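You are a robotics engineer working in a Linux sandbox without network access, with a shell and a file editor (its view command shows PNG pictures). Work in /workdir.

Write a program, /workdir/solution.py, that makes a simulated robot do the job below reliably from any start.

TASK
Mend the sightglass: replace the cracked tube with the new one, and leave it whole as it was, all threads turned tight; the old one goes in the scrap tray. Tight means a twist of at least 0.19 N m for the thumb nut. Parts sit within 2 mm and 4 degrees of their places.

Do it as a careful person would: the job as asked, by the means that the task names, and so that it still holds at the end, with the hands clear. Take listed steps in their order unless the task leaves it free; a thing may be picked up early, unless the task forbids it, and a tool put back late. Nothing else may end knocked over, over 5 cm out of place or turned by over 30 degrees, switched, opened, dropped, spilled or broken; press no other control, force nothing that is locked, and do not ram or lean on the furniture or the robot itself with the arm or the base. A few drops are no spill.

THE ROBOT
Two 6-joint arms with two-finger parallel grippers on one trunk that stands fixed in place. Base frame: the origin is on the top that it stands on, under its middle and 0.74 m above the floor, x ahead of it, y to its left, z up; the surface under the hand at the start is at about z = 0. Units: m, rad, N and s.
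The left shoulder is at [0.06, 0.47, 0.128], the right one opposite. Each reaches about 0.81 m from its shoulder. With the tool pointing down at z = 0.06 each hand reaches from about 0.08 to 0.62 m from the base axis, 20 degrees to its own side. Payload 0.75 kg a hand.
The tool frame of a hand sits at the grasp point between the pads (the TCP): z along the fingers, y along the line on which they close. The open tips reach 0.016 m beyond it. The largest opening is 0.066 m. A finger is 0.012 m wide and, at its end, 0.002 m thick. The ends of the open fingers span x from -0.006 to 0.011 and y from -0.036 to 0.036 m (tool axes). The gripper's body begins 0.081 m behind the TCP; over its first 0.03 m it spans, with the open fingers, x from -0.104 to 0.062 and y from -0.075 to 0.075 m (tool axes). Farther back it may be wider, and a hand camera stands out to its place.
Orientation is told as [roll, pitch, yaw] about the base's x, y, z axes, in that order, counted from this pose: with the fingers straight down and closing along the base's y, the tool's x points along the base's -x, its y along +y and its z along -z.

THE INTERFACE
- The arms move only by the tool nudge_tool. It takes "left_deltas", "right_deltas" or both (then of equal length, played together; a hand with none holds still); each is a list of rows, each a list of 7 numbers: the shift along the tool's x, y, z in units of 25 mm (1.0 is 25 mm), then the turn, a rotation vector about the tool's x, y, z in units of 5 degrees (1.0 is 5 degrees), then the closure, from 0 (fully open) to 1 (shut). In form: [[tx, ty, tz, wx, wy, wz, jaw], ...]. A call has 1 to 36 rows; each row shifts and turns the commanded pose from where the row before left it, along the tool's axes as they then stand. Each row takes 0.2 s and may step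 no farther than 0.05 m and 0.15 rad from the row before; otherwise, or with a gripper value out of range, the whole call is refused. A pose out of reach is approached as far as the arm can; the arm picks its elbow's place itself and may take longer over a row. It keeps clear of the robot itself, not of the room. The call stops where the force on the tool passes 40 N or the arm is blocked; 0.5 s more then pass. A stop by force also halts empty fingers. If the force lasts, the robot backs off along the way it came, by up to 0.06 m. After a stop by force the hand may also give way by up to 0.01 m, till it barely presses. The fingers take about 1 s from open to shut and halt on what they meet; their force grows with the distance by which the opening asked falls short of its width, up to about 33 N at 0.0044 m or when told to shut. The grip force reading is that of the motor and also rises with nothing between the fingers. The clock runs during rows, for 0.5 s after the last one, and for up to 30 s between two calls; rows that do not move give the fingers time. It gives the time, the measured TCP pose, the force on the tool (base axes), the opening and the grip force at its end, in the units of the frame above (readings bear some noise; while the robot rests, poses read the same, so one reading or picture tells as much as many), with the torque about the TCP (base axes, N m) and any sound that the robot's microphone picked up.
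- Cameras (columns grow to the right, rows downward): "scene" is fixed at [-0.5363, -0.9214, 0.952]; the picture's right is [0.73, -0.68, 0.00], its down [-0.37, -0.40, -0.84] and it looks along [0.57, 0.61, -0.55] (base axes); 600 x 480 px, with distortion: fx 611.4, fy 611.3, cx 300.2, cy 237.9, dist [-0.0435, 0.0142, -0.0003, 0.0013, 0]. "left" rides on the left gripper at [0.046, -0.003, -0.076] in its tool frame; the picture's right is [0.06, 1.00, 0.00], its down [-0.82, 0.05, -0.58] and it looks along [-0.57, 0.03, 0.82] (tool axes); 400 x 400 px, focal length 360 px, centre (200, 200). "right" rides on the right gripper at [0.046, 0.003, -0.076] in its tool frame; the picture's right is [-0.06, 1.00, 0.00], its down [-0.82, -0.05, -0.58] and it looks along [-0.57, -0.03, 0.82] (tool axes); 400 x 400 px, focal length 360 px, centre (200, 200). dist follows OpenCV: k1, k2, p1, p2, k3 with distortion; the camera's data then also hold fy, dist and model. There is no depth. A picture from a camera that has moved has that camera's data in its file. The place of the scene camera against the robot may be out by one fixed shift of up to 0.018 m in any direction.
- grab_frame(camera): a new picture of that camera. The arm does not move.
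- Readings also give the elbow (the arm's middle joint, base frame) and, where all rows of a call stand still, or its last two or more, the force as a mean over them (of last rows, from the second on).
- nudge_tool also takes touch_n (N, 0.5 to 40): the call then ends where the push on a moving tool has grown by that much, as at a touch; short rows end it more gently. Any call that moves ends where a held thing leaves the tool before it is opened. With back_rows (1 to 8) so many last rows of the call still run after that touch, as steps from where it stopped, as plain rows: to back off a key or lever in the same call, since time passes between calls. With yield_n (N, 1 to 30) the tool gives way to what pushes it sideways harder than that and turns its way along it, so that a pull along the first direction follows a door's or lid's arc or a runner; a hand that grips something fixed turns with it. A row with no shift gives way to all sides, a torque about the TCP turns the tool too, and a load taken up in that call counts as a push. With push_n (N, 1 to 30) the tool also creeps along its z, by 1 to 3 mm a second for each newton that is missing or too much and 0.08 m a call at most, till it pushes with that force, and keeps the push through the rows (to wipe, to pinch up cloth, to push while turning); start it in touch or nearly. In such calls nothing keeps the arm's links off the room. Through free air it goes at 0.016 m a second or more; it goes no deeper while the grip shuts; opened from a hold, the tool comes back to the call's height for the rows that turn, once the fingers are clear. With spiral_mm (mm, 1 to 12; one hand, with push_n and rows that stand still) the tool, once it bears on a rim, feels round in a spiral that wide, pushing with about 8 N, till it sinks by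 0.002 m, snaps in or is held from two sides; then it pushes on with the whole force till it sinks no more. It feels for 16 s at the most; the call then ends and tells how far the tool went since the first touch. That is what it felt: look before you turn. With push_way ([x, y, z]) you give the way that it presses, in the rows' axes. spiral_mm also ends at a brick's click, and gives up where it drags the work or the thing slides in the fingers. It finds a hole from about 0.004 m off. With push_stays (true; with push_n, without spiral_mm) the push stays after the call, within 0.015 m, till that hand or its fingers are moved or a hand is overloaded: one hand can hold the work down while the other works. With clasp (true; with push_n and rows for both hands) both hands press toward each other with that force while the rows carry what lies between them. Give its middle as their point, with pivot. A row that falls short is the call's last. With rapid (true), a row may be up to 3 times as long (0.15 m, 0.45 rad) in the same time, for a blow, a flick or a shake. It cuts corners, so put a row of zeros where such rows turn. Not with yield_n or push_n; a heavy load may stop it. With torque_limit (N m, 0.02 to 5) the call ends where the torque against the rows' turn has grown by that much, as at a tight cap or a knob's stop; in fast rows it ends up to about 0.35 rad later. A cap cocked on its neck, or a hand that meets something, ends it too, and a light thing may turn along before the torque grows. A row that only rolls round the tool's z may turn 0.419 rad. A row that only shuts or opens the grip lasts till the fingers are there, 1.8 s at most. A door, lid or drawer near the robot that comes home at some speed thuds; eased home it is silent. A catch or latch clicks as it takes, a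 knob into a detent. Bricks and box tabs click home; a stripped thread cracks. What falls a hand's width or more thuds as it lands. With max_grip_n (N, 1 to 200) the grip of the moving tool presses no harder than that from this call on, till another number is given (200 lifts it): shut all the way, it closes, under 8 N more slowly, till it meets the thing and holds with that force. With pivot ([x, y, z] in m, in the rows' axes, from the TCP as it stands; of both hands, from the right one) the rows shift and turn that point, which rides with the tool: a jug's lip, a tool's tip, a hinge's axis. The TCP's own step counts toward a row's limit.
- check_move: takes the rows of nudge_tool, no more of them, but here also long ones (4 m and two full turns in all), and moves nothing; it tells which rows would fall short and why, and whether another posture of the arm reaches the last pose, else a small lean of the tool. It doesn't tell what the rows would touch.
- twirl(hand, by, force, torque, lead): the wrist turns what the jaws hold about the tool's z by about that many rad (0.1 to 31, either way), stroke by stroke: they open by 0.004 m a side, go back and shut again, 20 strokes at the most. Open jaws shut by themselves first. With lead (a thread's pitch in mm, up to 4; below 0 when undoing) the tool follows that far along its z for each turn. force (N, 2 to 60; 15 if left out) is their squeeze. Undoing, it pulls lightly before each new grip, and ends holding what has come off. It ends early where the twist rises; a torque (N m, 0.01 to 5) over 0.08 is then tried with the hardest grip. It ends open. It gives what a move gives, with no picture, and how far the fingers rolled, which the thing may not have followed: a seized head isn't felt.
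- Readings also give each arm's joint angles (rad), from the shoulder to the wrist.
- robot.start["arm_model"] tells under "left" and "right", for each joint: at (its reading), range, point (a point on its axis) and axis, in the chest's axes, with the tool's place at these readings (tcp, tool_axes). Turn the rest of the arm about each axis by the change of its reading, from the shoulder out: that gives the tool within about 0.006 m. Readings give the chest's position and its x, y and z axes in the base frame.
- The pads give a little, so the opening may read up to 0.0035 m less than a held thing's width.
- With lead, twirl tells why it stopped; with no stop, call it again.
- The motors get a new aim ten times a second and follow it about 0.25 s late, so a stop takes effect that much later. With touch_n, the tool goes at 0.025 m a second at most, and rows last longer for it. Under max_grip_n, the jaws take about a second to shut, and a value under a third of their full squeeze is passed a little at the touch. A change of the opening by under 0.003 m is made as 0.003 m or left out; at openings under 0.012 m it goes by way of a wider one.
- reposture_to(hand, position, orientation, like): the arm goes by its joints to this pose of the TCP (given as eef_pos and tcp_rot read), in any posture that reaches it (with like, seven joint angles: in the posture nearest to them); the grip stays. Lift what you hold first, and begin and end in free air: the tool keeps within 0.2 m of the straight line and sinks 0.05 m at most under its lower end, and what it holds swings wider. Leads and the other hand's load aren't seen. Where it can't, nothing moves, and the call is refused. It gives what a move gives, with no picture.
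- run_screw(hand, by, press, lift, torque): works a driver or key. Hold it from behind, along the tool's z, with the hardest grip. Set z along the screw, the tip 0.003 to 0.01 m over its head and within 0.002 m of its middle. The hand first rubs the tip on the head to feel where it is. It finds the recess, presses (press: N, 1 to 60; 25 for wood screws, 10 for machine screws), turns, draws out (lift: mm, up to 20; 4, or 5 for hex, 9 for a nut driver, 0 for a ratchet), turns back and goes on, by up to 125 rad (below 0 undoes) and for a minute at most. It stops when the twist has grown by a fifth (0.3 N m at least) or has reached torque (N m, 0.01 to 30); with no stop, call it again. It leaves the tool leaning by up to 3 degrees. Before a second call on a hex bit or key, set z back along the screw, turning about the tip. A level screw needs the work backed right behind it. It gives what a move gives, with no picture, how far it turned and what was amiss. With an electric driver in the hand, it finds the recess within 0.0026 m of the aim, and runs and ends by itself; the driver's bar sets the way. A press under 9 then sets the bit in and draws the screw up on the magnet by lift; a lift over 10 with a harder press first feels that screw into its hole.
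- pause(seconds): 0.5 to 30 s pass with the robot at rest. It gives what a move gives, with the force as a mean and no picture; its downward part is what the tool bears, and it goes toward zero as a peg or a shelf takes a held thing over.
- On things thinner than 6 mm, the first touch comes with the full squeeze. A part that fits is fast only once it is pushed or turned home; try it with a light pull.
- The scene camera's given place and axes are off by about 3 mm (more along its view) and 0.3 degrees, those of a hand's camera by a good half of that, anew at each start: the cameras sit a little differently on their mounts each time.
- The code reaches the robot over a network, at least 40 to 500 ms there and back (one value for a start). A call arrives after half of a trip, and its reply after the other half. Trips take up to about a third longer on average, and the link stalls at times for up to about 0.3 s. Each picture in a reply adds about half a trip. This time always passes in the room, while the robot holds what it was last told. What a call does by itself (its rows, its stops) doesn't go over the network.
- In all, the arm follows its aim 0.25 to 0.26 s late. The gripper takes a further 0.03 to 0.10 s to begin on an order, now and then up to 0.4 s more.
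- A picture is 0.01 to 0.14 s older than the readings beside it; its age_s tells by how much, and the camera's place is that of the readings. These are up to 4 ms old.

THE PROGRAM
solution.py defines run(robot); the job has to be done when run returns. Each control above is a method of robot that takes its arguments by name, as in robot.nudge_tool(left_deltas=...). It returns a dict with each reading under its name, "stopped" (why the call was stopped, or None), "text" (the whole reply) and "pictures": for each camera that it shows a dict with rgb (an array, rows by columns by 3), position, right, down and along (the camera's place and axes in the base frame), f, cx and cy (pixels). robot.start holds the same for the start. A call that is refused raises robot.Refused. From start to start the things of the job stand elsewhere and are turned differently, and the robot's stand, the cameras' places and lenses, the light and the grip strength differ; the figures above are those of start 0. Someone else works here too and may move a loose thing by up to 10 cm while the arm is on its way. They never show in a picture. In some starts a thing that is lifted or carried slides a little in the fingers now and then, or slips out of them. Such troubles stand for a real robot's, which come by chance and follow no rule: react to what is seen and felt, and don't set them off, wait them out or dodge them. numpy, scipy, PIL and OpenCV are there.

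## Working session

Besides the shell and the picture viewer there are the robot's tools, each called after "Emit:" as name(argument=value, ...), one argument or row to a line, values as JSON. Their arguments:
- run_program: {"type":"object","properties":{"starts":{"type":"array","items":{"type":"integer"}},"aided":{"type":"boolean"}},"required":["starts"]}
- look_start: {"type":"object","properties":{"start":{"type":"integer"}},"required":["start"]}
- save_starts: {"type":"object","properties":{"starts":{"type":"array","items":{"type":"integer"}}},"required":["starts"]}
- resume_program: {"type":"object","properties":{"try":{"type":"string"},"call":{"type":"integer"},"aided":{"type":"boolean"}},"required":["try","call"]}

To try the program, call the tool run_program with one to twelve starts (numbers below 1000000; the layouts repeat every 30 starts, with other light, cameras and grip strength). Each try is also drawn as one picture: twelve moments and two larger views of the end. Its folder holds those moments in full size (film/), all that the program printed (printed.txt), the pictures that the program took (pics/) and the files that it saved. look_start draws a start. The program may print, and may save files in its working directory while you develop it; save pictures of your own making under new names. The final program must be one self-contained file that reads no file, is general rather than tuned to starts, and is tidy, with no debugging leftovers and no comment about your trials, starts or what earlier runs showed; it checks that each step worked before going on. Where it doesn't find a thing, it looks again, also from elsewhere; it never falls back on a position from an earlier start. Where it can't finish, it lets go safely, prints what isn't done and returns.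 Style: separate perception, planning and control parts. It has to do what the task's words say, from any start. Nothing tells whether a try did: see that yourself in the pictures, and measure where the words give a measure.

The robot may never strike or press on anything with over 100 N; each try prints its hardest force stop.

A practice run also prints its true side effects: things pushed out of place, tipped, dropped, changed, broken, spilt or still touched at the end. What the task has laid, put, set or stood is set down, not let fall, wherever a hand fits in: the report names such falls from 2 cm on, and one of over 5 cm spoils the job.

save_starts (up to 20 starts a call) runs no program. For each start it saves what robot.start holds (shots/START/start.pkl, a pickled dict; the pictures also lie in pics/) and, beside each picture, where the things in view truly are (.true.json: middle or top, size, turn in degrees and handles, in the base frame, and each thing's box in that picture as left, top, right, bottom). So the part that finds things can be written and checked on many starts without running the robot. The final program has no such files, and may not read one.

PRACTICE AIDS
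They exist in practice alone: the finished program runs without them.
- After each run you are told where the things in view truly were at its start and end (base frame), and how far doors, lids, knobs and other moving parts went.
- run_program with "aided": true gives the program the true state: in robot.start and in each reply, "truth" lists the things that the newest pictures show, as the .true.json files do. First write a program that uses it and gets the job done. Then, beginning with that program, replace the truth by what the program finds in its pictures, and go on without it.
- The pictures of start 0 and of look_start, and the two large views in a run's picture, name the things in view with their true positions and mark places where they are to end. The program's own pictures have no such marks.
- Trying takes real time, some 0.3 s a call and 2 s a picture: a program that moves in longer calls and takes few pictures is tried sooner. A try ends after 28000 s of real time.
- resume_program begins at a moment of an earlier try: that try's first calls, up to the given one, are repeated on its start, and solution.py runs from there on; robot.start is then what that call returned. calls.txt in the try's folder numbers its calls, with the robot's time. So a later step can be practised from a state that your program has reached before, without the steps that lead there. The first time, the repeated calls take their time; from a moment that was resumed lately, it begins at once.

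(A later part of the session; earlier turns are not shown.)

View /workdir/runs/123_start276/film.png

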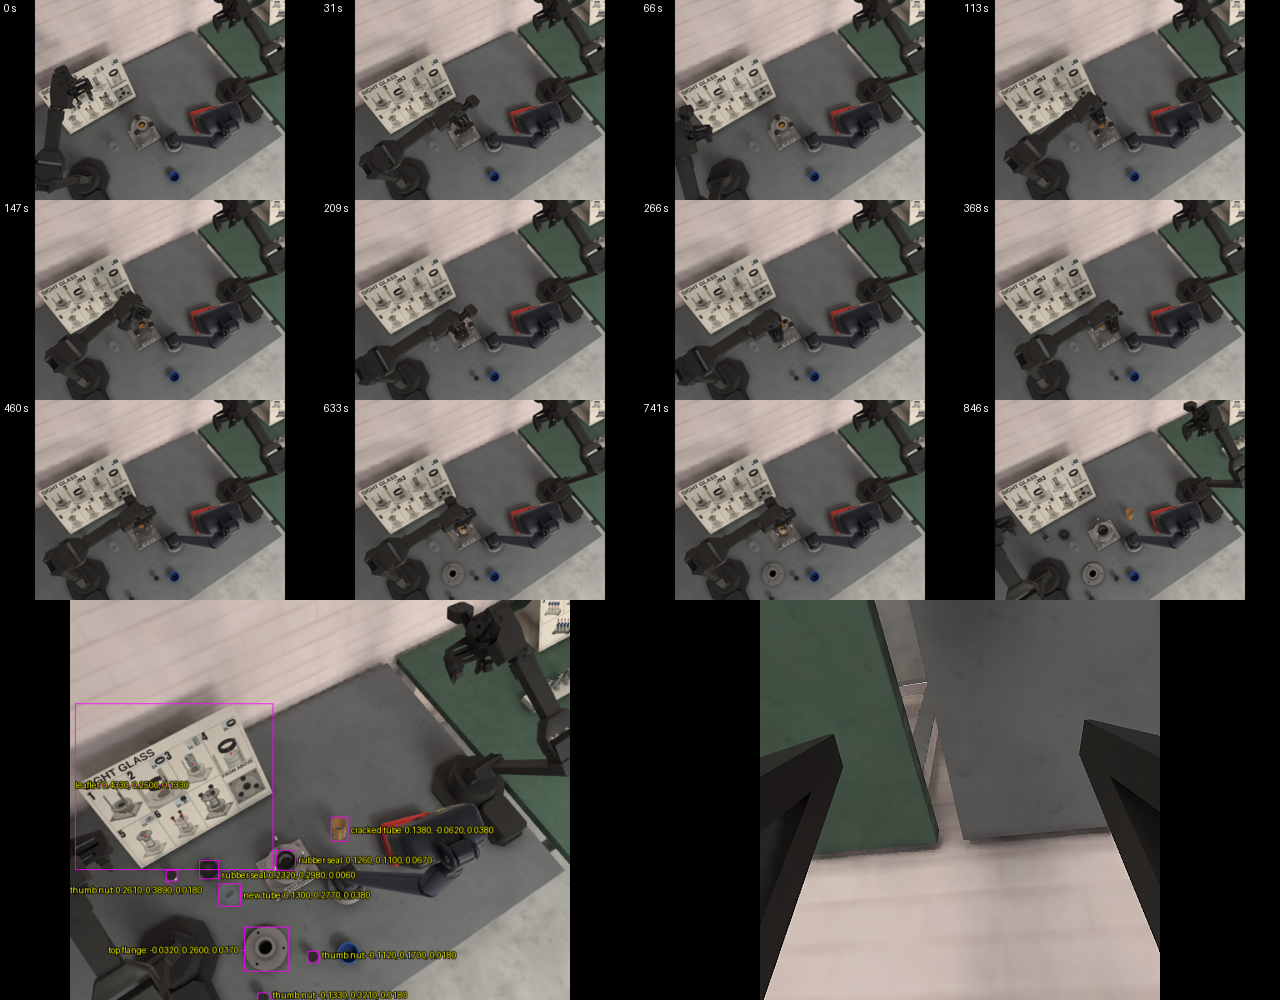

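```bash
cd /workdir; ls src dev; wc -l src/*; cat build.sh; ls runs/123_start276/pics | tail -40; tail -n 130 runs/123_start276/calls.txt | cut -c1-170
```

```text
dev:
__pycache__
after.sh
b1.pkl
baremap.py
base.py
brief.sh
bundle.py
calls.py
carry.py
cases.py
cen.sh
cling.py
devtools.py
ed.py
exp1.py
exp2.py
exp3.py
exp4.py
exp5.py
exp6.py
exp7.py
exp8.py
exp9.py
expbase.py
fl.sh
flip.py
flip2.py
flip3.py
holds.py
layouts.py
lib.py
mode.sh
model0.py
mont.py
nutz.py
off.py
offs.py
offs2.py
plot.py
pre224.py
relay.py
replay.py
slides.py
slip.py
sliptest.sh
solution_v1.py
solution_v3.py
solution_v4.py
src_v1
src_v2
src_v3
src_v4
src_v4a
t1.py
t2.py
t3.py
t4.py
t5.py
tight.py
topple.py
trace.py
unused.py
verdict.py
vis0.py

src:
10_geometry.py
20_parts.py
30_perception.py
35_finding.py
40_planning.py
50_arm.py
60_skills.py
70_job.py
   201 src/10_geometry.py
   225 src/20_parts.py
   258 src/30_perception.py
   222 src/35_finding.py
   205 src/40_planning.py
   377 src/50_arm.py
   480 src/60_skills.py
   282 src/70_job.py
  2250 total
#!/bin/bash
cd /workdir; if [ -z "$1" ]; then cat src/*.py > solution.py; else cat src/*.py dev/devtools.py "$@" > solution.py; fi; cat src/*.py dev/devtools.py > dev/lib.py; python3 -m py_compile solution.py
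160_left.json
160_left.png
179_left.json
179_left.png
219_left.json
219_left.png
239_left.json
239_left.png
256_left.json
256_left.png
276_left.json
276_left.png
293_left.json
293_left.png
313_left.json
313_left.png
346_left.json
346_left.png
350_left.json
350_left.png
366_left.json
366_left.png
376_left.json
376_left.png
392_left.json
392_left.png
409_left.json
409_left.png
425_left.json
425_left.png
436_left.json
436_left.png
447_left.json
447_left.png
457_left.json
457_left.png
467_left.json
467_left.png
482_left.json
482_left.png
329 643.1 s nudge_tool
330 644.6 s nudge_tool
331 646.0 s nudge_tool
332 648.1 s nudge_tool
333 648.4 s grab_frame
334 650.5 s nudge_tool
335 652.2 s nudge_tool
336 653.8 s nudge_tool
337 655.5 s nudge_tool
338 657.1 s nudge_tool
339 658.8 s nudge_tool
340 660.2 s nudge_tool
341 661.7 s nudge_tool
342 663.1 s nudge_tool
343 664.6 s nudge_tool
344 666.0 s nudge_tool
345 667.5 s nudge_tool
346 669.0 s nudge_tool
347 671.0 s nudge_tool
348 671.3 s grab_frame
349 673.5 s nudge_tool
350 675.0 s nudge_tool
351 676.7 s nudge_tool
352 678.4 s nudge_tool
353 680.0 s nudge_tool
354 681.7 s nudge_tool
355 683.3 s nudge_tool
356 684.9 s nudge_tool
357 686.4 s nudge_tool
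358 687.8 s nudge_tool
359 689.2 s nudge_tool
360 690.8 s nudge_tool
361 692.2 s nudge_tool
362 693.8 s nudge_tool
363 695.2 s nudge_tool
364 697.2 s nudge_tool
365 697.5 s grab_frame
366 699.6 s nudge_tool
367 701.2 s nudge_tool
368 702.9 s nudge_tool
369 704.5 s nudge_tool
370 706.1 s nudge_tool
371 707.7 s nudge_tool
372 709.5 s nudge_tool
373 710.9 s nudge_tool
374 712.3 s nudge_tool
375 713.7 s nudge_tool
376 715.2 s nudge_tool
377 716.6 s nudge_tool
378 718.1 s nudge_tool
379 720.1 s nudge_tool
380 720.5 s grab_frame
381 722.6 s nudge_tool
382 724.2 s nudge_tool
383 725.9 s nudge_tool
384 727.4 s nudge_tool
385 728.8 s nudge_tool
386 730.2 s nudge_tool
387 731.7 s nudge_tool
388 733.1 s nudge_tool
389 734.6 s nudge_tool
390 736.6 s nudge_tool
391 736.9 s grab_frame
392 739.0 s nudge_tool
393 740.6 s nudge_tool
394 742.0 s nudge_tool
395 743.5 s nudge_tool
396 744.9 s nudge_tool
397 746.5 s nudge_tool
398 747.9 s nudge_tool
399 749.4 s nudge_tool
400 751.4 s nudge_tool
401 751.9 s grab_frame
402 754.1 s nudge_tool
403 755.8 s nudge_tool
404 757.2 s nudge_tool
405 758.6 s nudge_tool
406 760.1 s nudge_tool
407 761.5 s nudge_tool
408 763.0 s nudge_tool
409 764.3 s nudge_tool
410 766.5 s nudge_tool
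411 766.8 s grab_frame
412 768.9 s nudge_tool
413 770.5 s nudge_tool
414 772.2 s nudge_tool
415 773.6 s nudge_tool
416 775.1 s nudge_tool
417 776.5 s nudge_tool
418 777.9 s nudge_tool
419 780.0 s nudge_tool
420 780.3 s grab_frame
421 782.4 s nudge_tool
422 784.0 s nudge_tool
423 785.5 s nudge_tool
424 786.9 s nudge_tool
425 788.3 s nudge_tool
426 789.7 s nudge_tool
427 791.2 s nudge_tool
428 792.6 s nudge_tool
429 794.1 s nudge_tool
430 795.6 s nudge_tool
431 797.7 s nudge_tool
432 798.1 s check_move
433 798.5 s check_move
434 803.5 s nudge_tool
435 803.8 s grab_frame
436 805.9 s nudge_tool
437 807.6 s nudge_tool
438 809.2 s nudge_tool
439 810.9 s nudge_tool
440 812.7 s nudge_tool
441 814.3 s nudge_tool
442 815.9 s nudge_tool
443 817.5 s nudge_tool
444 819.1 s nudge_tool
445 820.7 s nudge_tool
446 822.2 s nudge_tool
447 823.7 s nudge_tool
448 825.1 s nudge_tool
449 826.5 s nudge_tool
450 828.0 s nudge_tool
451 829.1 s nudge_tool
452 830.6 s nudge_tool
453 832.5 s nudge_tool
454 833.0 s check_move
455 841.1 s nudge_tool
456 843.4 s nudge_tool
457 843.7 s check_move
458 846.1 s nudge_tool
```

```bash
cd /workdir; cat src/70_job.py
```

```text
# --------------------------------------------------------------------------------------
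# The job
# --------------------------------------------------------------------------------------

class Job:
    """The left hand takes the glass apart and rebuilds it; the right one scraps the old tube."""

    # Looks at the glass: turn of the hand, its height, and how far back it stands.
    NEAR_LOOKS = [(0.6, 0.29, 0.05), (1.4, 0.25, 0.035), (0.6, 0.22, 0.02), (-0.3, 0.27, 0.045),
                  (-1.2, 0.24, 0.03), (0.0, 0.215, 0.015), (1.0, 0.27, 0.06), (-0.7, 0.25, 0.05)]
    FAR_LOOKS = [(0.0, 0.28, 0.14), (0.5, 0.24, 0.12), (-0.5, 0.24, 0.12), (0.0, 0.2, 0.11),
                 (0.9, 0.24, 0.11), (0.25, 0.26, 0.19), (-0.25, 0.22, 0.18), (-0.9, 0.24, 0.11)]

    def __init__(self, robot):
        self.robot = robot
        hands = Hand(robot, "left"), Hand(robot, "right")
        self.bench = Bench(hands)
        self.left, self.right = (Worker(hand, self.bench) for hand in hands)
        self.glass = self.old_tube = self.new_tube = self.tray = None
        self.spots = {}

    def steps(self):
        return [self.find_glass, self.survey_bench, self.take_nuts_off, self.take_flange_off,
                self.take_seal_off, self.take_tube_out, self.put_tube_in, self.put_seal_on,
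                self.put_flange_on, self.put_nuts_on, self.tighten_nuts, self.scrap_tube]

    # ---- finding things

    def scene(self):
        """A view from the fixed camera, brought into line with the glass once that is known."""
        view = View(self.robot.grab_frame(camera="scene")["pictures"]["scene"],
                    spread=spread(0.012, 0.3 * DEG))
        if self.glass:
            expected, bodies = view.T, self.glass.bodies()
            align_roughly(view, bodies, view, 25)
            fit([view], bodies, 2.0, {view: expected})
        view.spread = None
        return view

    def overviews(self, bearings=(-125, -70, -15), radius=0.13):
        """Views of the table from high above the left arm's base."""
        hand = self.left.hand
        for bearing in np.array(bearings) * DEG:
            place = hand.chain.points[0] * (1, 1, 0) + radius * direction(bearing) + (0, 0, 0.31)
            self.left.travel(pointing_down(place, bearing))
            yield hand.view()

    def first_views(self):
        yield self.scene()
        self.left.withdraw()
        yield self.scene()
        yield from self.overviews((-70, -100, -45), 0.22)

    def find_glass(self):
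        for worker in (self.left, self.right):
            worker.hand.find_mount(self.robot.start["pictures"][worker.hand.side])
        if self.right.hand.T[1, 3] > -0.35:
            self.right.withdraw()
        calibration = self.left.hand.calibration
        for view in self.first_views():
            for guess in glass_guesses(view):
                if self.left.calibrate(guess, OLD_TUBE, self.NEAR_LOOKS, 6):
                    calibration.anchor = calibration.stand()
                    self.glass = Glass(calibration.anchor)
                    self.old_tube = self.glass.tube
                    self.bench.things += self.glass.bodies()
                    return
                calibration.restart(guess)
        raise Unfinished("the sight glass is not to be found")

    def survey_bench(self):
        bench, left = self.bench, self.left
        scenes, views = [self.scene()], list(self.overviews())
        scenes.append(self.scene())
        for find in (find_leaflet, find_tray):
            found = find([scenes[-1], *views], bench.things)
            found = found or find([self.scene(), *self.overviews((-40, -90), 0.2)], bench.things)
            bench.things += [found] if found else []
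        bell = find_bell([*views, *scenes], bench.things)
        bench.things += [bell] if bell else []
        self.tray = next((thing for thing in bench.things if thing.shape is TRAY), None)
        middle = np.array([0.15, 0.25, 0])
        self.new_tube = tube = Part("new tube", NEW_TUBE, pose(middle))
        places = bench.free_places(tube, middle, (0.3, 0.35), 0.003)
        tube.T = (surest(find_on_table(views, NEW_TUBE, places, bench.things), 0.4) or tube).T
        left.seek(tube)
        bench.things.append(tube)
        bench.bare_within = bare_table(scenes + views, bench.things, self.glass.stand.T[:3, 3])
        self.plan_parking()

    # ---- moving parts

    def free_spot(self, hand, part):
        """A place on the table for a part; the right hand has to reach the old tube there."""
        stand = self.glass.stand
        if part is self.old_tube:
            taker, near = self.right.hand, (self.tray or stand).T[:3, 3]
        else:
            taker, near = hand, hand.chain.points[0] + 0.25 * direction(hand.bearing(stand.T))
        return parking_spot(self.bench, hand, taker, part, near)

    def plan_parking(self):
        """Choose places for the parts that come off, the most demanding first."""
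        glass, things = self.glass, self.bench.things
        for part in (glass.tube, glass.flange, glass.upper_seal, *glass.nuts):
            self.spots[part] = self.free_spot(self.left.hand, part)
            things.append(Body(part.shape, self.spots[part]))
        del things[-len(self.spots):]

    def fetch(self, worker, part):
        glass = self.glass
        if part not in glass.seated:
            worker.take_from_table(part)
        elif part.shape is NUT and np.linalg.norm(gap(part.T, glass.home(part))[:3]) < 3 * MM:
            worker.unscrew(glass, part)
        elif part.shape is FLANGE:
            worker.take_from_glass(glass, part, glass.rod_yaws, 0.021)
        elif part.shape in (UPPER_SEAL, NUT):
            worker.take_from_glass(glass, part, ANY_YAW, 0.01)
        else:
            worker.take_tube_out(glass, part)

    def transfer(self, worker, part, put):
        """Fetch a part and put it somewhere; begin again if it slips away or is held aslant."""
        for _ in range(6):
            try:
                self.fetch(worker, part)
                if part.upturned:
                    self.spots[part] = turning_spot(self.bench, worker.hand, part)
                    self.put_on_table(worker)
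                    worker.turn_over(part)
                elif part is self.old_tube or tilt(part.hold) < 10 * DEG:
                    return put()
                else:
                    self.put_on_table(worker)
            except Dropped:
                worker.back_off(part)
                if worker is self.right and self.sees_tube_in_tray():
                    return
                if worker is self.right or not worker.sees_on_glass(self.glass, part):
                    worker.seek(part)
        raise Unfinished(f"the {part.name} keeps slipping from the fingers")

    def put_on_table(self, worker):
        """Stand what a hand holds on its planned place, or else on any that is free."""
        bench, part = self.bench, worker.hand.load
        spot = self.spots.pop(part, None)
        for _ in range(12):
            if spot is None or bench.clearance(apply(spot, part.shape.hull()), part) < 0.012:
                spot = self.free_spot(worker.hand, part)
            with suppress(Unreachable):
                if worker.set_down(worker.hover(spot)[0]):
                    return
            bench.rule_out(spot)
            spot = None
        raise Unfinished(f"the {part.name} cannot be put down")

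    def park(self, part):
        """Take a part out of the glass and stand it on the table."""
        self.transfer(self.left, part, lambda: self.put_on_table(self.left))

    def fit_in(self, part, yaws=ANY_YAW):
        """Put a part where it belongs in the glass; if it does not sit there, take it out again."""
        glass, left = self.glass, self.left

        def put():
            if part.shape is NUT:
                return left.screw_on(glass)
            left.insert(glass, yaws)
            if part.shape is NEW_TUBE:
                left.centre_tube(glass)
            left.release()

        for _ in range(3):
            self.transfer(left, part, put)
            glass.add(part)
            if part.shape is UPPER_SEAL and part.T[2, 3] > glass.home(part)[2, 3] + 2.5 * MM:
                left.press_seal_home(glass)
            if left.sees_seated(glass, part):
                return
        raise Unfinished(f"the {part.name} does not sit right")

    # ---- the steps

    def take_nuts_off(self):
        for nut in self.glass.nuts:
            self.park(nut)

    def take_flange_off(self):
        self.park(self.glass.flange)

    def take_seal_off(self):
        self.park(self.glass.upper_seal)

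    def take_tube_out(self):
        self.park(self.old_tube)

    def put_tube_in(self):
        self.glass.tube = self.new_tube
        self.fit_in(self.new_tube, self.glass.rod_yaws)

    def put_seal_on(self):
        self.fit_in(self.glass.upper_seal)

    def put_flange_on(self):
        self.fit_in(self.glass.flange, self.glass.rod_yaws)

    def put_nuts_on(self):
        for nut in self.glass.nuts:
            self.fit_in(nut)

    def tighten_nuts(self):
        glass, left = self.glass, self.left
        for _ in range(10):
            if all([left.tighten(glass, nut, 120 * DEG) for nut in glass.nuts]):
                left.withdraw()
                return
        raise Unfinished("the thumb nuts do not come tight")

    def sees_tube_in_tray(self):
        """Find the tray anew with the right hand's camera; True if the cracked tube is in it."""
        bench = self.bench
        centre = self.tray.T[:3, 3] if self.tray else self.old_tube.T[:3, 3] - (0, 0.15, 0)
        bench.things = bench.without(self.tray)
        for view, _ in self.right.roam(centre, 0.26, 0.15):
            self.tray = find_tray([view], bench.things)
            if self.tray:
                bench.things.append(self.tray)
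                return holds_amber(view, self.tray)
        raise Unfinished("the scrap tray is not to be found")

    def put_in_tray(self):
        """Put the held tube into the tray, or beside it if the tray is no longer where it was."""
        right, tube = self.right, self.old_tube
        goal, view = right.hover(raised(self.tray.T, TRAY_FLOOR), [self.tray])
        tray = Body(TRAY, self.tray.T, spread((4 * MM, 4 * MM, MM), (0, 0, 2 * DEG)))
        view.mask(tube)
        fit([view], [tray], 8.0)
        if tray.support > 0.4 and right.set_down(goal):
            return
        self.put_on_table(right)

    def scrap_tube(self):
        glass, right, tube = self.glass, self.right, self.old_tube
        if not right.calibrate(glass.stand.T, NEW_TUBE, self.FAR_LOOKS, 4):
            raise Unfinished("the right hand does not find the sight glass")
        right.hand.calibration.anchor = glass.stand.T
        for _ in range(4):
            if self.sees_tube_in_tray():
                right.withdraw()
                return
            self.transfer(right, tube, self.put_in_tray)
        raise Unfinished("the cracked tube is not in the scrap tray")

    # ---- giving up

    def let_go(self):
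        """Stand what the hands still hold on the table, and take the hands away."""
        for worker in (self.left, self.right):
            hand = worker.hand
            with suppress(Unfinished, Dropped, self.robot.Refused):
                if hand.load:
                    self.put_on_table(worker)
                elif hand.jaw == 1:
                    hand.grip(JAW_TRAVEL / 2)
                worker.withdraw()


def run(robot):
    job = Job(robot)
    steps = job.steps()
    try:
        while steps:
            steps[0]()
            steps.pop(0)
        print("The sight glass is mended and the cracked tube is in the scrap tray.")
    except (Unfinished, robot.Refused) as reason:
        print(f"Stopped: {reason}.")
        print("Not done:", ", ".join(step.__name__.replace("_", " ") for step in steps))
        job.let_go()
```

```bash
cd /workdir; cat src/60_skills.py
```

```text
# --------------------------------------------------------------------------------------
# Control: what a hand can do with the parts
# --------------------------------------------------------------------------------------

class Worker:
    """A hand at the bench."""

    STROKE = 2.85
    NUT_GRIP = 0.043
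    TIGHT = 0.36
    NUDGES = np.array([(0, 0), (0, 0), (1, 0), (-1, 0), (0, 1), (0, -1),
                       (1, 1), (-1, -1), (1, -1), (-1, 1)])

    # How deep a part sinks into its seat, how far above that the hand stops to look,
    # the force that presses the part home, and how near home it then has to be.
    SEATINGS = {OLD_TUBE: (0.012, 0.030, 10, 0.0025), NEW_TUBE: (0.008, 0.040, 10, 0.0025),
                UPPER_SEAL: (0.008, 0.025, 5, 0.0055), FLANGE: (0.019, 0.012, 5, 0.0025),
                NUT: (0.008, 0.012, 9, 0.004)}

    def __init__(self, hand, bench):
        self.hand, self.bench = hand, bench

    # ---- getting about

    def travel(self, goal):
        """Take the hand to goal; if it meets something on the way, try once more, higher up."""
        hand, stops = self.hand, 0
        for _ in range(3):
            paths = (hand.path(way) for way in routes(self.bench, hand, goal, stops * 0.035))
            path = next((path for path in paths if path and not hand.objections(path)), None)
            if path is None:
                break
            if hand.follow(path, rest=2):
                return
            stops += bool(hand.reply["stopped"])
            if stops > 1:
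                break
        raise Unreachable(f"the {hand.side} hand finds no way")

    def withdraw(self):
        self.travel(pointing_down(self.hand.chain.points[0] * (1, 1, 0) + (0.17, 0, 0.33), 0))

    def best_of(self, part, poses, ignored=(), rise=CARRYING_HEIGHT, T=None):
        """The best of these poses for a hand round a part; the flange keeps its heading."""
        T = part.T if T is None else T
        liked = part.same_turn(T) if part.shape is FLANGE and part.hold is not None else None
        return best_pose(self.bench, self.hand, poses, swept_hull(part.opening), [part, *ignored],
                         rise, liked, T)

    def grip_at_seat(self, glass, part, yaws, seat):
        poses = [part.grip_pose(yaw, seat) for yaw in yaws]
        return self.best_of(part, poses, [glass.tube, glass.upper_seal, glass.flange], 0.06, seat)

    # ---- looking

    def calibrate(self, stand, tube, looks, enough):
        """Look at the glass from several sides, to learn where the hand truly is."""
        hand = self.hand
        calibration = hand.calibration
        calibration.restart(stand)
        for turn, z, back in looks:
            stand, first = calibration.stand(), not calibration.sightings
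            yaw = hand.bearing(stand) + turn
            look = pointing_down(stand[:3, 3] + (0, 0, z) - back * direction(yaw), yaw)
            if self.bench.clearance(apply(look, hand.hull())) < 0.016:
                continue
            try:
                self.travel(look)
            except Unreachable:
                continue
            view = hand.view(spread=spread(0.015, 4 * DEG) if first else spread(0.004, 1.5 * DEG))
            bodies, expected = Glass(stand, tube).bodies(), view.T
            if first:
                scales, rolls = np.linspace(0.88, 1.12, 7), np.linspace(-0.12, 0.12, 7)
                align_roughly(view, bodies, view, 90, scales, rolls)
            else:
                align_roughly(view, bodies, view, 20)
            fit([view], bodies, 5.0, {view: expected})
            if support(bodies) > SURE:
                calibration.add(hand.q, view)
            if len(calibration.sightings) == enough:
                break
        return len(calibration.sightings) > enough / 2

    def sight(self, glass, loose=(), picture=None):
        """Fit the glass to a picture; gives the shift from the bench's frame to the hand's.

        The parts named as loose may sit a little off their seats, and are moved to fit.
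        """
        view = self.hand.view(picture, spread(0.7 * MM, 0.15 * DEG))
        expected, bodies = view.T, list(dict.fromkeys([*glass.bodies(), *loose]))
        for part in loose:
            part.spread = spread((1.5 * MM, 1.5 * MM, 1.0 * MM), (0.5 * DEG, 0.5 * DEG, 0))
        fit([view], bodies, 5.0, screens=[self.hand.load] if self.hand.load else [])
        for part in loose:
            part.spread = None
        return expected @ inverse(view.T)

    def sees_seated(self, glass, part):
        """Whether a picture shows the part where it belongs."""
        part.T = home = glass.home(part)
        self.sight(glass, [part])
        miss, part.T = gap(home, part.T), home
        return part.support > 0.4 and np.hypot(*miss[:2]) < 1.8 * MM and abs(miss[2]) < 3 * MM

    def see_hold(self):
        """Find how the load sits in the fingers; gives the picture."""
        hand, part = self.hand, self.hand.load
        picture = hand.picture()
        view = View(picture, hand.calibration.mount)
        view.mask_fingers(np.eye(4), hand.opening)
        part.hold = find_hold(view, part)
        return picture

    def locate(self, part, view, centre, reach):
        """Look in a view for a part that is on the table within reach of centre."""
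        places = self.bench.free_places(part, centre, reach, 2 * MM)
        others = self.bench.without(part)
        found = find_on_table([view], part.shape, places, others)
        if part.shape is UPPER_SEAL:
            found += find_on_table([view], UPTURNED_SEAL, places, others)
        if part.shape in ON_ITS_SIDE and not surest(found, 0.6):
            found += find_on_table([view], part.shape, places, others, toppled=True)
        unmoved = [body for body in found if np.linalg.norm(gap(part.T, body.T)[:3]) < 6 * MM]
        best = surest(found) or surest(unmoved, 0.4)
        if best:
            part.settle_at(best.T)
            part.upturned = best.shape is UPTURNED_SEAL
        return bool(best)

    def look_at(self, place, height):
        """A view of a place on the table, or None if the hand cannot get one."""
        self.hand.jaw = 0.0
        try:
            self.travel(vantage(self.bench, self.hand, place, height))
        except Unreachable:
            return None
        return self.hand.view()

    def roam(self, centre, height=0.22, step=0.12):
        """Views of the table with the places that they show, ever farther from centre."""
        places = grid(centre * (1, 1, 0), 4 * step, step)
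        for place in sorted(places, key=lambda place: np.linalg.norm(place - centre)):
            if 0.1 < self.hand.radius(pose(place)) < 0.6 and abs(place[0] - 0.12) < 0.32:
                view = self.look_at(place, height)
                if view:
                    yield view, place

    def seek(self, part):
        for view, place in self.roam(part.T[:3, 3]):
            if self.locate(part, view, place, 0.14):
                return
        raise Unfinished(f"the {part.name} is not to be found")

    def back_off(self, part):
        """Open and lift the hand that has lost a part, which has then fallen from about there."""
        hand = self.hand
        lost = hand.T @ part.hold
        part.T, part.upturned = upright(*lost[:2, 3], 0, heading(lost)), False
        hand.grip(part.opening)
        with suppress(Unreachable):
            hand.move(raised(hand.T, 0.02), step=0.007)

    def sees_on_glass(self, glass, part):
        """Whether a lost part has fallen onto the glass."""
        hand, stand, lost, views = self.hand, glass.stand.T, part.T, []
        part.T, hand.jaw = raised(glass.seat(part), 0.02), 0.0
        for yaw in hand.bearing(stand) + np.array([-0.5, 0.7]):
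            self.travel(pointing_down(stand[:3, 3] + (0, 0, 0.25) - 0.045 * direction(yaw), yaw))
            views.append(hand.view())
        rise = glass.seat(part)[2, 3] + self.SEATINGS[part.shape][0] - glass.home(part)[2, 3]
        found = find_on_glass(views, part, glass, rise)
        part.T = found.T if found else lost
        if found:
            glass.add(part)
        return bool(found)

    # ---- taking and putting

    def grasp(self, part, grip):
        """Come down on a part and shut the jaws; False if they do not hold it."""
        hand = self.hand
        hand.grip(part.opening)
        arrived = hand.descend(grip)
        if not arrived:
            self.bench.snags.append(grip)
        if not (arrived and part.fills(hand.grip(0))):
            hand.grip(part.opening)
            hand.move(raised(hand.T, 0.05), step=0.01)
            return False
        part.hold = inverse(hand.T) @ part.T
        part.hold[1, 3] -= apply(part.hold, (0, 0, part.height - FINGER_TIP))[1] + part.offset[1]
        hand.load = part
        return True

    def take_from_table(self, part):
        hand = self.hand
        for _ in range(8):
            grip = self.best_of(part, table_grips(part))
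            above = grip @ pose((0, 0, -max(0.07, CARRYING_HEIGHT + FINGER_TIP - grip[2, 3])))
            hand.jaw, before = 0.0, part.T
            self.travel(above)
            seen = self.locate(part, hand.view(), before[:3, 3], 0.11)
            if not seen:
                self.seek(part)
            step = gap(before, part.T) * (1, 1, 1, 1, 1, part.shape is FLANGE or part.toppled)
            if np.linalg.norm(step[:3]) > 0.01 or np.linalg.norm(step[3:]) > 20 * DEG:
                continue
            if not seen:
                self.travel(above)
            shift = displaced(before, step * (1, 1, 1, 0, 0, 1)) @ inverse(before)
            if self.grasp(part, shift @ grip):
                hand.move(raised(hand.T, 0.015), step=0.005)
                return
        raise Unfinished(f"the {part.name} could not be taken")

    def draw_out(self, height):
        """Lift the load straight up, as long as it comes easily."""
        hand, start = self.hand, self.hand.T
        for z in np.arange(3, height / MM + 3, 3.5) * MM:
            hand.move(raised(start, z), rest=2)
            if hand.push() < -20:
                hand.pressing = True
                hand.relax()
                return False
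        return True

    def grip_in_glass(self, glass, part, yaws):
        hand = self.hand
        for _ in range(3):
            grip = self.grip_at_seat(glass, part, yaws, part.T)
            hand.jaw = 0.0
            self.travel(raised(grip, 0.06))
            shift = self.sight(glass, [part])
            part.T = shift @ part.T
            if self.grasp(part, part.grip_pose(heading(grip))):
                glass.remove(part)
                return
        raise Unfinished(f"the {part.name} could not be gripped")

    def take_from_glass(self, glass, part, yaws, depth):
        """Lift a part off the glass, where it is held by depth of overlap."""
        for _ in range(3):
            self.grip_in_glass(glass, part, yaws)
            if self.draw_out(depth):
                return
            self.hand.press(raised(self.hand.T, -depth), 5)
            self.release()
            glass.add(part)
        raise Unfinished(f"the {part.name} does not come off")

    def rock_out(self):
        """Tip the held tube over the edge of its foot, so that its seal lets go, and lift it."""
        hand = self.hand
        hand.press(raised(hand.T, -6 * MM), 7)
        start, edge = hand.T, pose((-0.022, 0, hand.load.height))
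        for angle in (3, 6, 9):
            tipped = start @ edge @ pose(axes=rot((0, angle * DEG, 0))) @ inverse(edge)
            hand.move(raised(tipped, -2 * MM), rest=2)
            hand.pressing = True
            hand.press(raised(tipped, -6 * MM), 10)
        hand.relax()
        self.draw_out(0.014)
        hand.through([raised(start, 0.026), raised(start, 0.045)], step=0.005, rest=2)

    def take_tube_out(self, glass, tube):
        """Lift a tube out of the glass and leave the lower seal behind."""
        yaws = glass.rod_yaws[:1]
        for _ in range(8):
            self.grip_in_glass(glass, tube, yaws)
            self.rock_out()
            view = self.hand.view(self.see_hold())
            if not (seal_clings(view, tube) or seat_is_empty(view, glass.lower_seal, tube)):
                return
            self.insert(glass, yaws)
            self.release()
            tube.T = glass.seat(tube)
            glass.add(tube)
        raise Unfinished("the lower seal does not stay in its seat")

    def release(self):
        hand, part = self.hand, self.hand.load
        hand.relax()
        part.T, hand.load = hand.T @ part.hold, None
        hand.grip(part.opening)
        hand.move(raised(hand.T, 0.035), step=0.007)

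    def hover(self, spot, ignored=()):
        """Bring the load over a spot; gives the tool's pose for standing it there, and a view."""
        part = self.hand.load
        goal = self.best_of(part, placings(self.bench, self.hand, spot), ignored, T=spot)
        rest = goal @ part.hold
        self.travel(raised(goal, 0.055))
        view = self.hand.view(self.see_hold())
        return rest @ inverse(part.hold), view

    def set_down(self, goal):
        """Lower the load till it stands, and let go; False if it does not come to stand at goal."""
        hand, part = self.hand, self.hand.load
        for height in (0.032, 0.005):
            rests = not hand.descend(raised(goal, height), 2 * MM)
            if rests:
                break
        if not (rests or hand.press(raised(goal, -0.022), 4)) or hand.T[2, 3] > goal[2, 3] + 0.016:
            hand.move(raised(goal, 0.055), step=0.007)
            return False
        self.release()
        rest = goal @ part.hold
        part.T = displaced(rest, gap(rest, part.T) * (1, 1, 0, 0, 0, 1))
        return True

    def turn_over(self, seal):
        """Stand an upturned seal on its edge, and push it on over with the fingertips."""
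        hand, yaw = self.hand, turning_yaw(self.bench, self.hand, seal, seal.T, 0.0)
        if yaw is None:
            return
        hand.jaw = 0.0
        self.travel(quarter_turn(at_height(seal.T, 0.06), yaw)[-1])
        if not self.locate(seal, hand.view(), seal.T[:3, 3], 0.012):
            return
        flat, on_edge, aloft = (quarter_turn(at_height(seal.T, z), yaw)
                                for z in (0.005, 0.024, 0.045))
        hand.through(aloft[::-1], step=0.008)
        if hand.descend(flat[0], within=MM) and hand.grip(0) > 0.01:
            hand.through(aloft, step=0.008)
            if hand.descend(raised(on_edge[-1], 8 * MM), within=MM):
                hand.press(on_edge[-1], 4)
            hand.relax()
            hand.grip(JAW_TRAVEL)
            behind, beyond = (pointing_down(seal.T[:3, 3] + way * direction(yaw), yaw)
                              for way in (-0.027, 0.015))
            hand.through([aloft[-1], at_height(behind, 0.065), at_height(behind, 0.05)], step=0.006)
            hand.grip(0.024)
            hand.move(at_height(beyond, 0.05), step=0.003, rest=2)
            seal.T = pose(0.025 * direction(yaw)) @ seal.T
        hand.grip(JAW_TRAVEL)
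        hand.move(raised(hand.T, 0.04), step=0.007)

    def insert(self, glass, yaws):
        """Put the load into its seat in the glass; gives the tool's pose for that."""
        hand, part = self.hand, self.hand.load
        depth, above, force, within = self.SEATINGS[part.shape]
        loose = [glass.tube] if part.shape is UPPER_SEAL else []
        grip = self.grip_at_seat(glass, part, yaws, glass.seat(part))
        self.travel(raised(grip, depth + above))
        for nudge in self.NUDGES:
            seat = self.sight(glass, loose, self.see_hold()) @ glass.seat(part)
            seat[:2, 3] += nudge * 1.3 * MM
            yaw = heading(grip)
            if part.shape is FLANGE:
                yaw += wrapped(part.same_turn(seat) - yaw, THIRDS[1])
            goal = part.held_pose(yaw, seat)
            if hand.descend(raised(goal, depth + 3 * MM)):
                hand.press(raised(goal, -3 * MM), force)
            if hand.T[2, 3] < goal[2, 3] + within:
                return goal
            hand.move(raised(goal, depth + 0.012), step=0.004, rest=2)
        raise Unfinished(f"the {part.name} does not go into its seat")

    def centre_tube(self, glass):
        """Lift the seated tube a little and lower it again, till it is on the axis of the glass."""
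        hand, tube = self.hand, self.hand.load
        hand.relax()
        height = hand.T[2, 3] + 1.5 * MM
        for _ in range(8):
            self.sight(glass, [tube])
            miss = gap(tube.T, glass.stand.T)[:3] * (1, 1, 0)
            if np.linalg.norm(miss) < 0.7 * MM:
                return
            goal = tube.held_pose(heading(hand.T), pose(miss) @ hand.T @ tube.hold)
            hand.move(at_height(goal, height + 2.5 * MM), rest=2)
            hand.descend(at_height(goal, height), within=0.4 * MM)

    def press_seal_home(self, glass):
        """Push the upper seal down on the tube with both fingertips."""
        hand, seal = self.hand, glass.upper_seal
        yaw = heading(self.grip_at_seat(glass, glass.tube, glass.rod_yaws, glass.tube.T))
        goal = pointing_down(apply(glass.home(seal), (0, 0, 0.011 + FINGER_TIP)), yaw)
        hand.grip(0.04)
        self.travel(raised(goal, 0.025))
        goal = self.sight(glass, [seal]) @ goal
        if hand.descend(raised(goal, 0.008), within=MM):
            hand.press(raised(goal, -2 * MM), 6)
        hand.move(raised(goal, 0.03), step=0.007)

    # ---- threads

    def centre_on(self, nut):
        """Bring the tool over a nut; never too low, where the fingers would meet the flange."""
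        hand = self.hand
        for _ in range(4):
            goal = pointing_down(nut.T[:3, 3] + (0, 0, self.NUT_GRIP), heading(hand.T))
            miss = gap(goal, hand.T)[:3] / MM
            if np.hypot(*miss[:2]) < 1.3 and -1.3 < miss[2] < 2.2 and tilt(hand.T) < DEG:
                return
            hand.move(goal, rest=2)
            hand.relax()
        if hand.T[2, 3] < goal[2, 3] - 1.3 * MM:
            hand.move(raised(goal, 3 * MM), rest=2)
            hand.relax()

    def stroke(self, nut, start, by, **options):
        """Let go of a nut, roll back to start, grip it and turn it; gives the turns made."""
        hand = self.hand
        hand.jaw = 1 - nut.opening / JAW_TRAVEL
        if hand.T[2, 3] < nut.T[2, 3] + self.NUT_GRIP - 1.3 * MM:
            self.centre_on(nut)
        hand.roll(start)
        self.centre_on(nut)
        hand.jaw, before = 1.0, hand.q[5]
        hand.roll(np.clip(before + by, -self.STROKE, self.STROKE), **options)
        turns = (hand.q[5] - before) / TURN if nut.fills(hand.opening) else 0.0
        nut.T = at_height(nut.T, min(nut.T[2, 3] + turns * PITCH, THREAD_START))
        return turns

    def reach_nut(self, glass, nut, roll):
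        """Bring the open fingers round a nut on its rod."""
        hand = self.hand
        nut.T, yaw = glass.home(nut), hand.bearing(nut.T) + roll
        hand.jaw = 1 - nut.opening / JAW_TRAVEL
        self.travel(pointing_down(nut.T[:3, 3] + (0, 0, self.NUT_GRIP + 0.03), yaw))
        nut.T = upright(*apply(self.sight(glass), nut.T[:3, 3]))
        hand.descend(pointing_down(nut.T[:3, 3] + (0, 0, self.NUT_GRIP), yaw), within=MM)
        hand.relax()

    def unscrew(self, glass, nut):
        hand, turns = self.hand, 0.0
        self.reach_nut(glass, nut, 0.0)
        for _ in range(12):
            turns += self.stroke(nut, -self.STROKE, TURN)
            if turns > 6.2:
                nut.hold = inverse(hand.T) @ nut.T
                if self.draw_out(ROD_TOP - THREAD_START + 3 * MM):
                    hand.load = nut
                    glass.remove(nut)
                    return
        raise Unfinished("a thumb nut does not come off")

    def screw_on(self, glass):
        """Set the held nut on its rod and spin it down to just above the flange."""
        hand, nut, turns = self.hand, self.hand.load, 5.6
        nut.T = self.insert(glass, ANY_YAW) @ nut.hold
        hand.load = None
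        hand.relax()
        while turns > 0.03:
            turns += self.stroke(nut, self.STROKE, -turns * TURN, torque_limit=0.25)
            if hand.reply["stopped"] or not nut.fills(hand.opening):
                break
        self.leave_nut(nut)

    def feels_tight(self):
        """Turn a gripped nut on in small steps, as long as it resists; True once it is tight."""
        hand, felt = self.hand, []
        for _ in range(14):
            hand.send([[0, 0, 0, 0, 0, 0.025 / (5 * DEG), 1.0]] + hand.still(1))
            felt.append(hand.reading("ft_torque")[2])
            if len(felt) > 2 and not 0.13 < np.mean(felt[-2:]) < self.TIGHT:
                break
        return np.mean(felt[-2:]) >= self.TIGHT

    def tighten(self, glass, nut, angle):
        """Give a nut at most this much more of a turn; True if it was tight already."""
        hand = self.hand
        self.reach_nut(glass, nut, angle / 2)
        hand.grip(0)
        start = hand.q[5]
        tight = self.feels_tight()
        if not tight and not hand.roll(start - angle, 0.1, torque_limit=0.2):
            tight = self.feels_tight()
        turned = start - hand.q[5]
        self.leave_nut(nut)
        return tight and turned < 15 * DEG

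    def leave_nut(self, nut):
        hand = self.hand
        hand.send([[0, 0, 0, 0, 0, -0.03 / (5 * DEG), 1.0]])
        hand.grip(nut.opening)
        hand.move(raised(hand.T, 0.03), step=0.007)
```

```bash
cd /workdir; python3 - <<'E'
import cv2,glob,numpy as np
fs=sorted(glob.glob('runs/123_start276/pics/*_left.png'))[-12:]
ims=[]
for f in fs:
    im=cv2.imread(f); cv2.putText(im,f.split('/')[-1][:3],(5,20),0,0.7,(0,255,255),2); ims.append(im)
cv2.imwrite('/tmp/m276.png',np.vstack([np.hstack(ims[i:i+4]) for i in (0,4,8)]))
E
```

```text
(no output)
```

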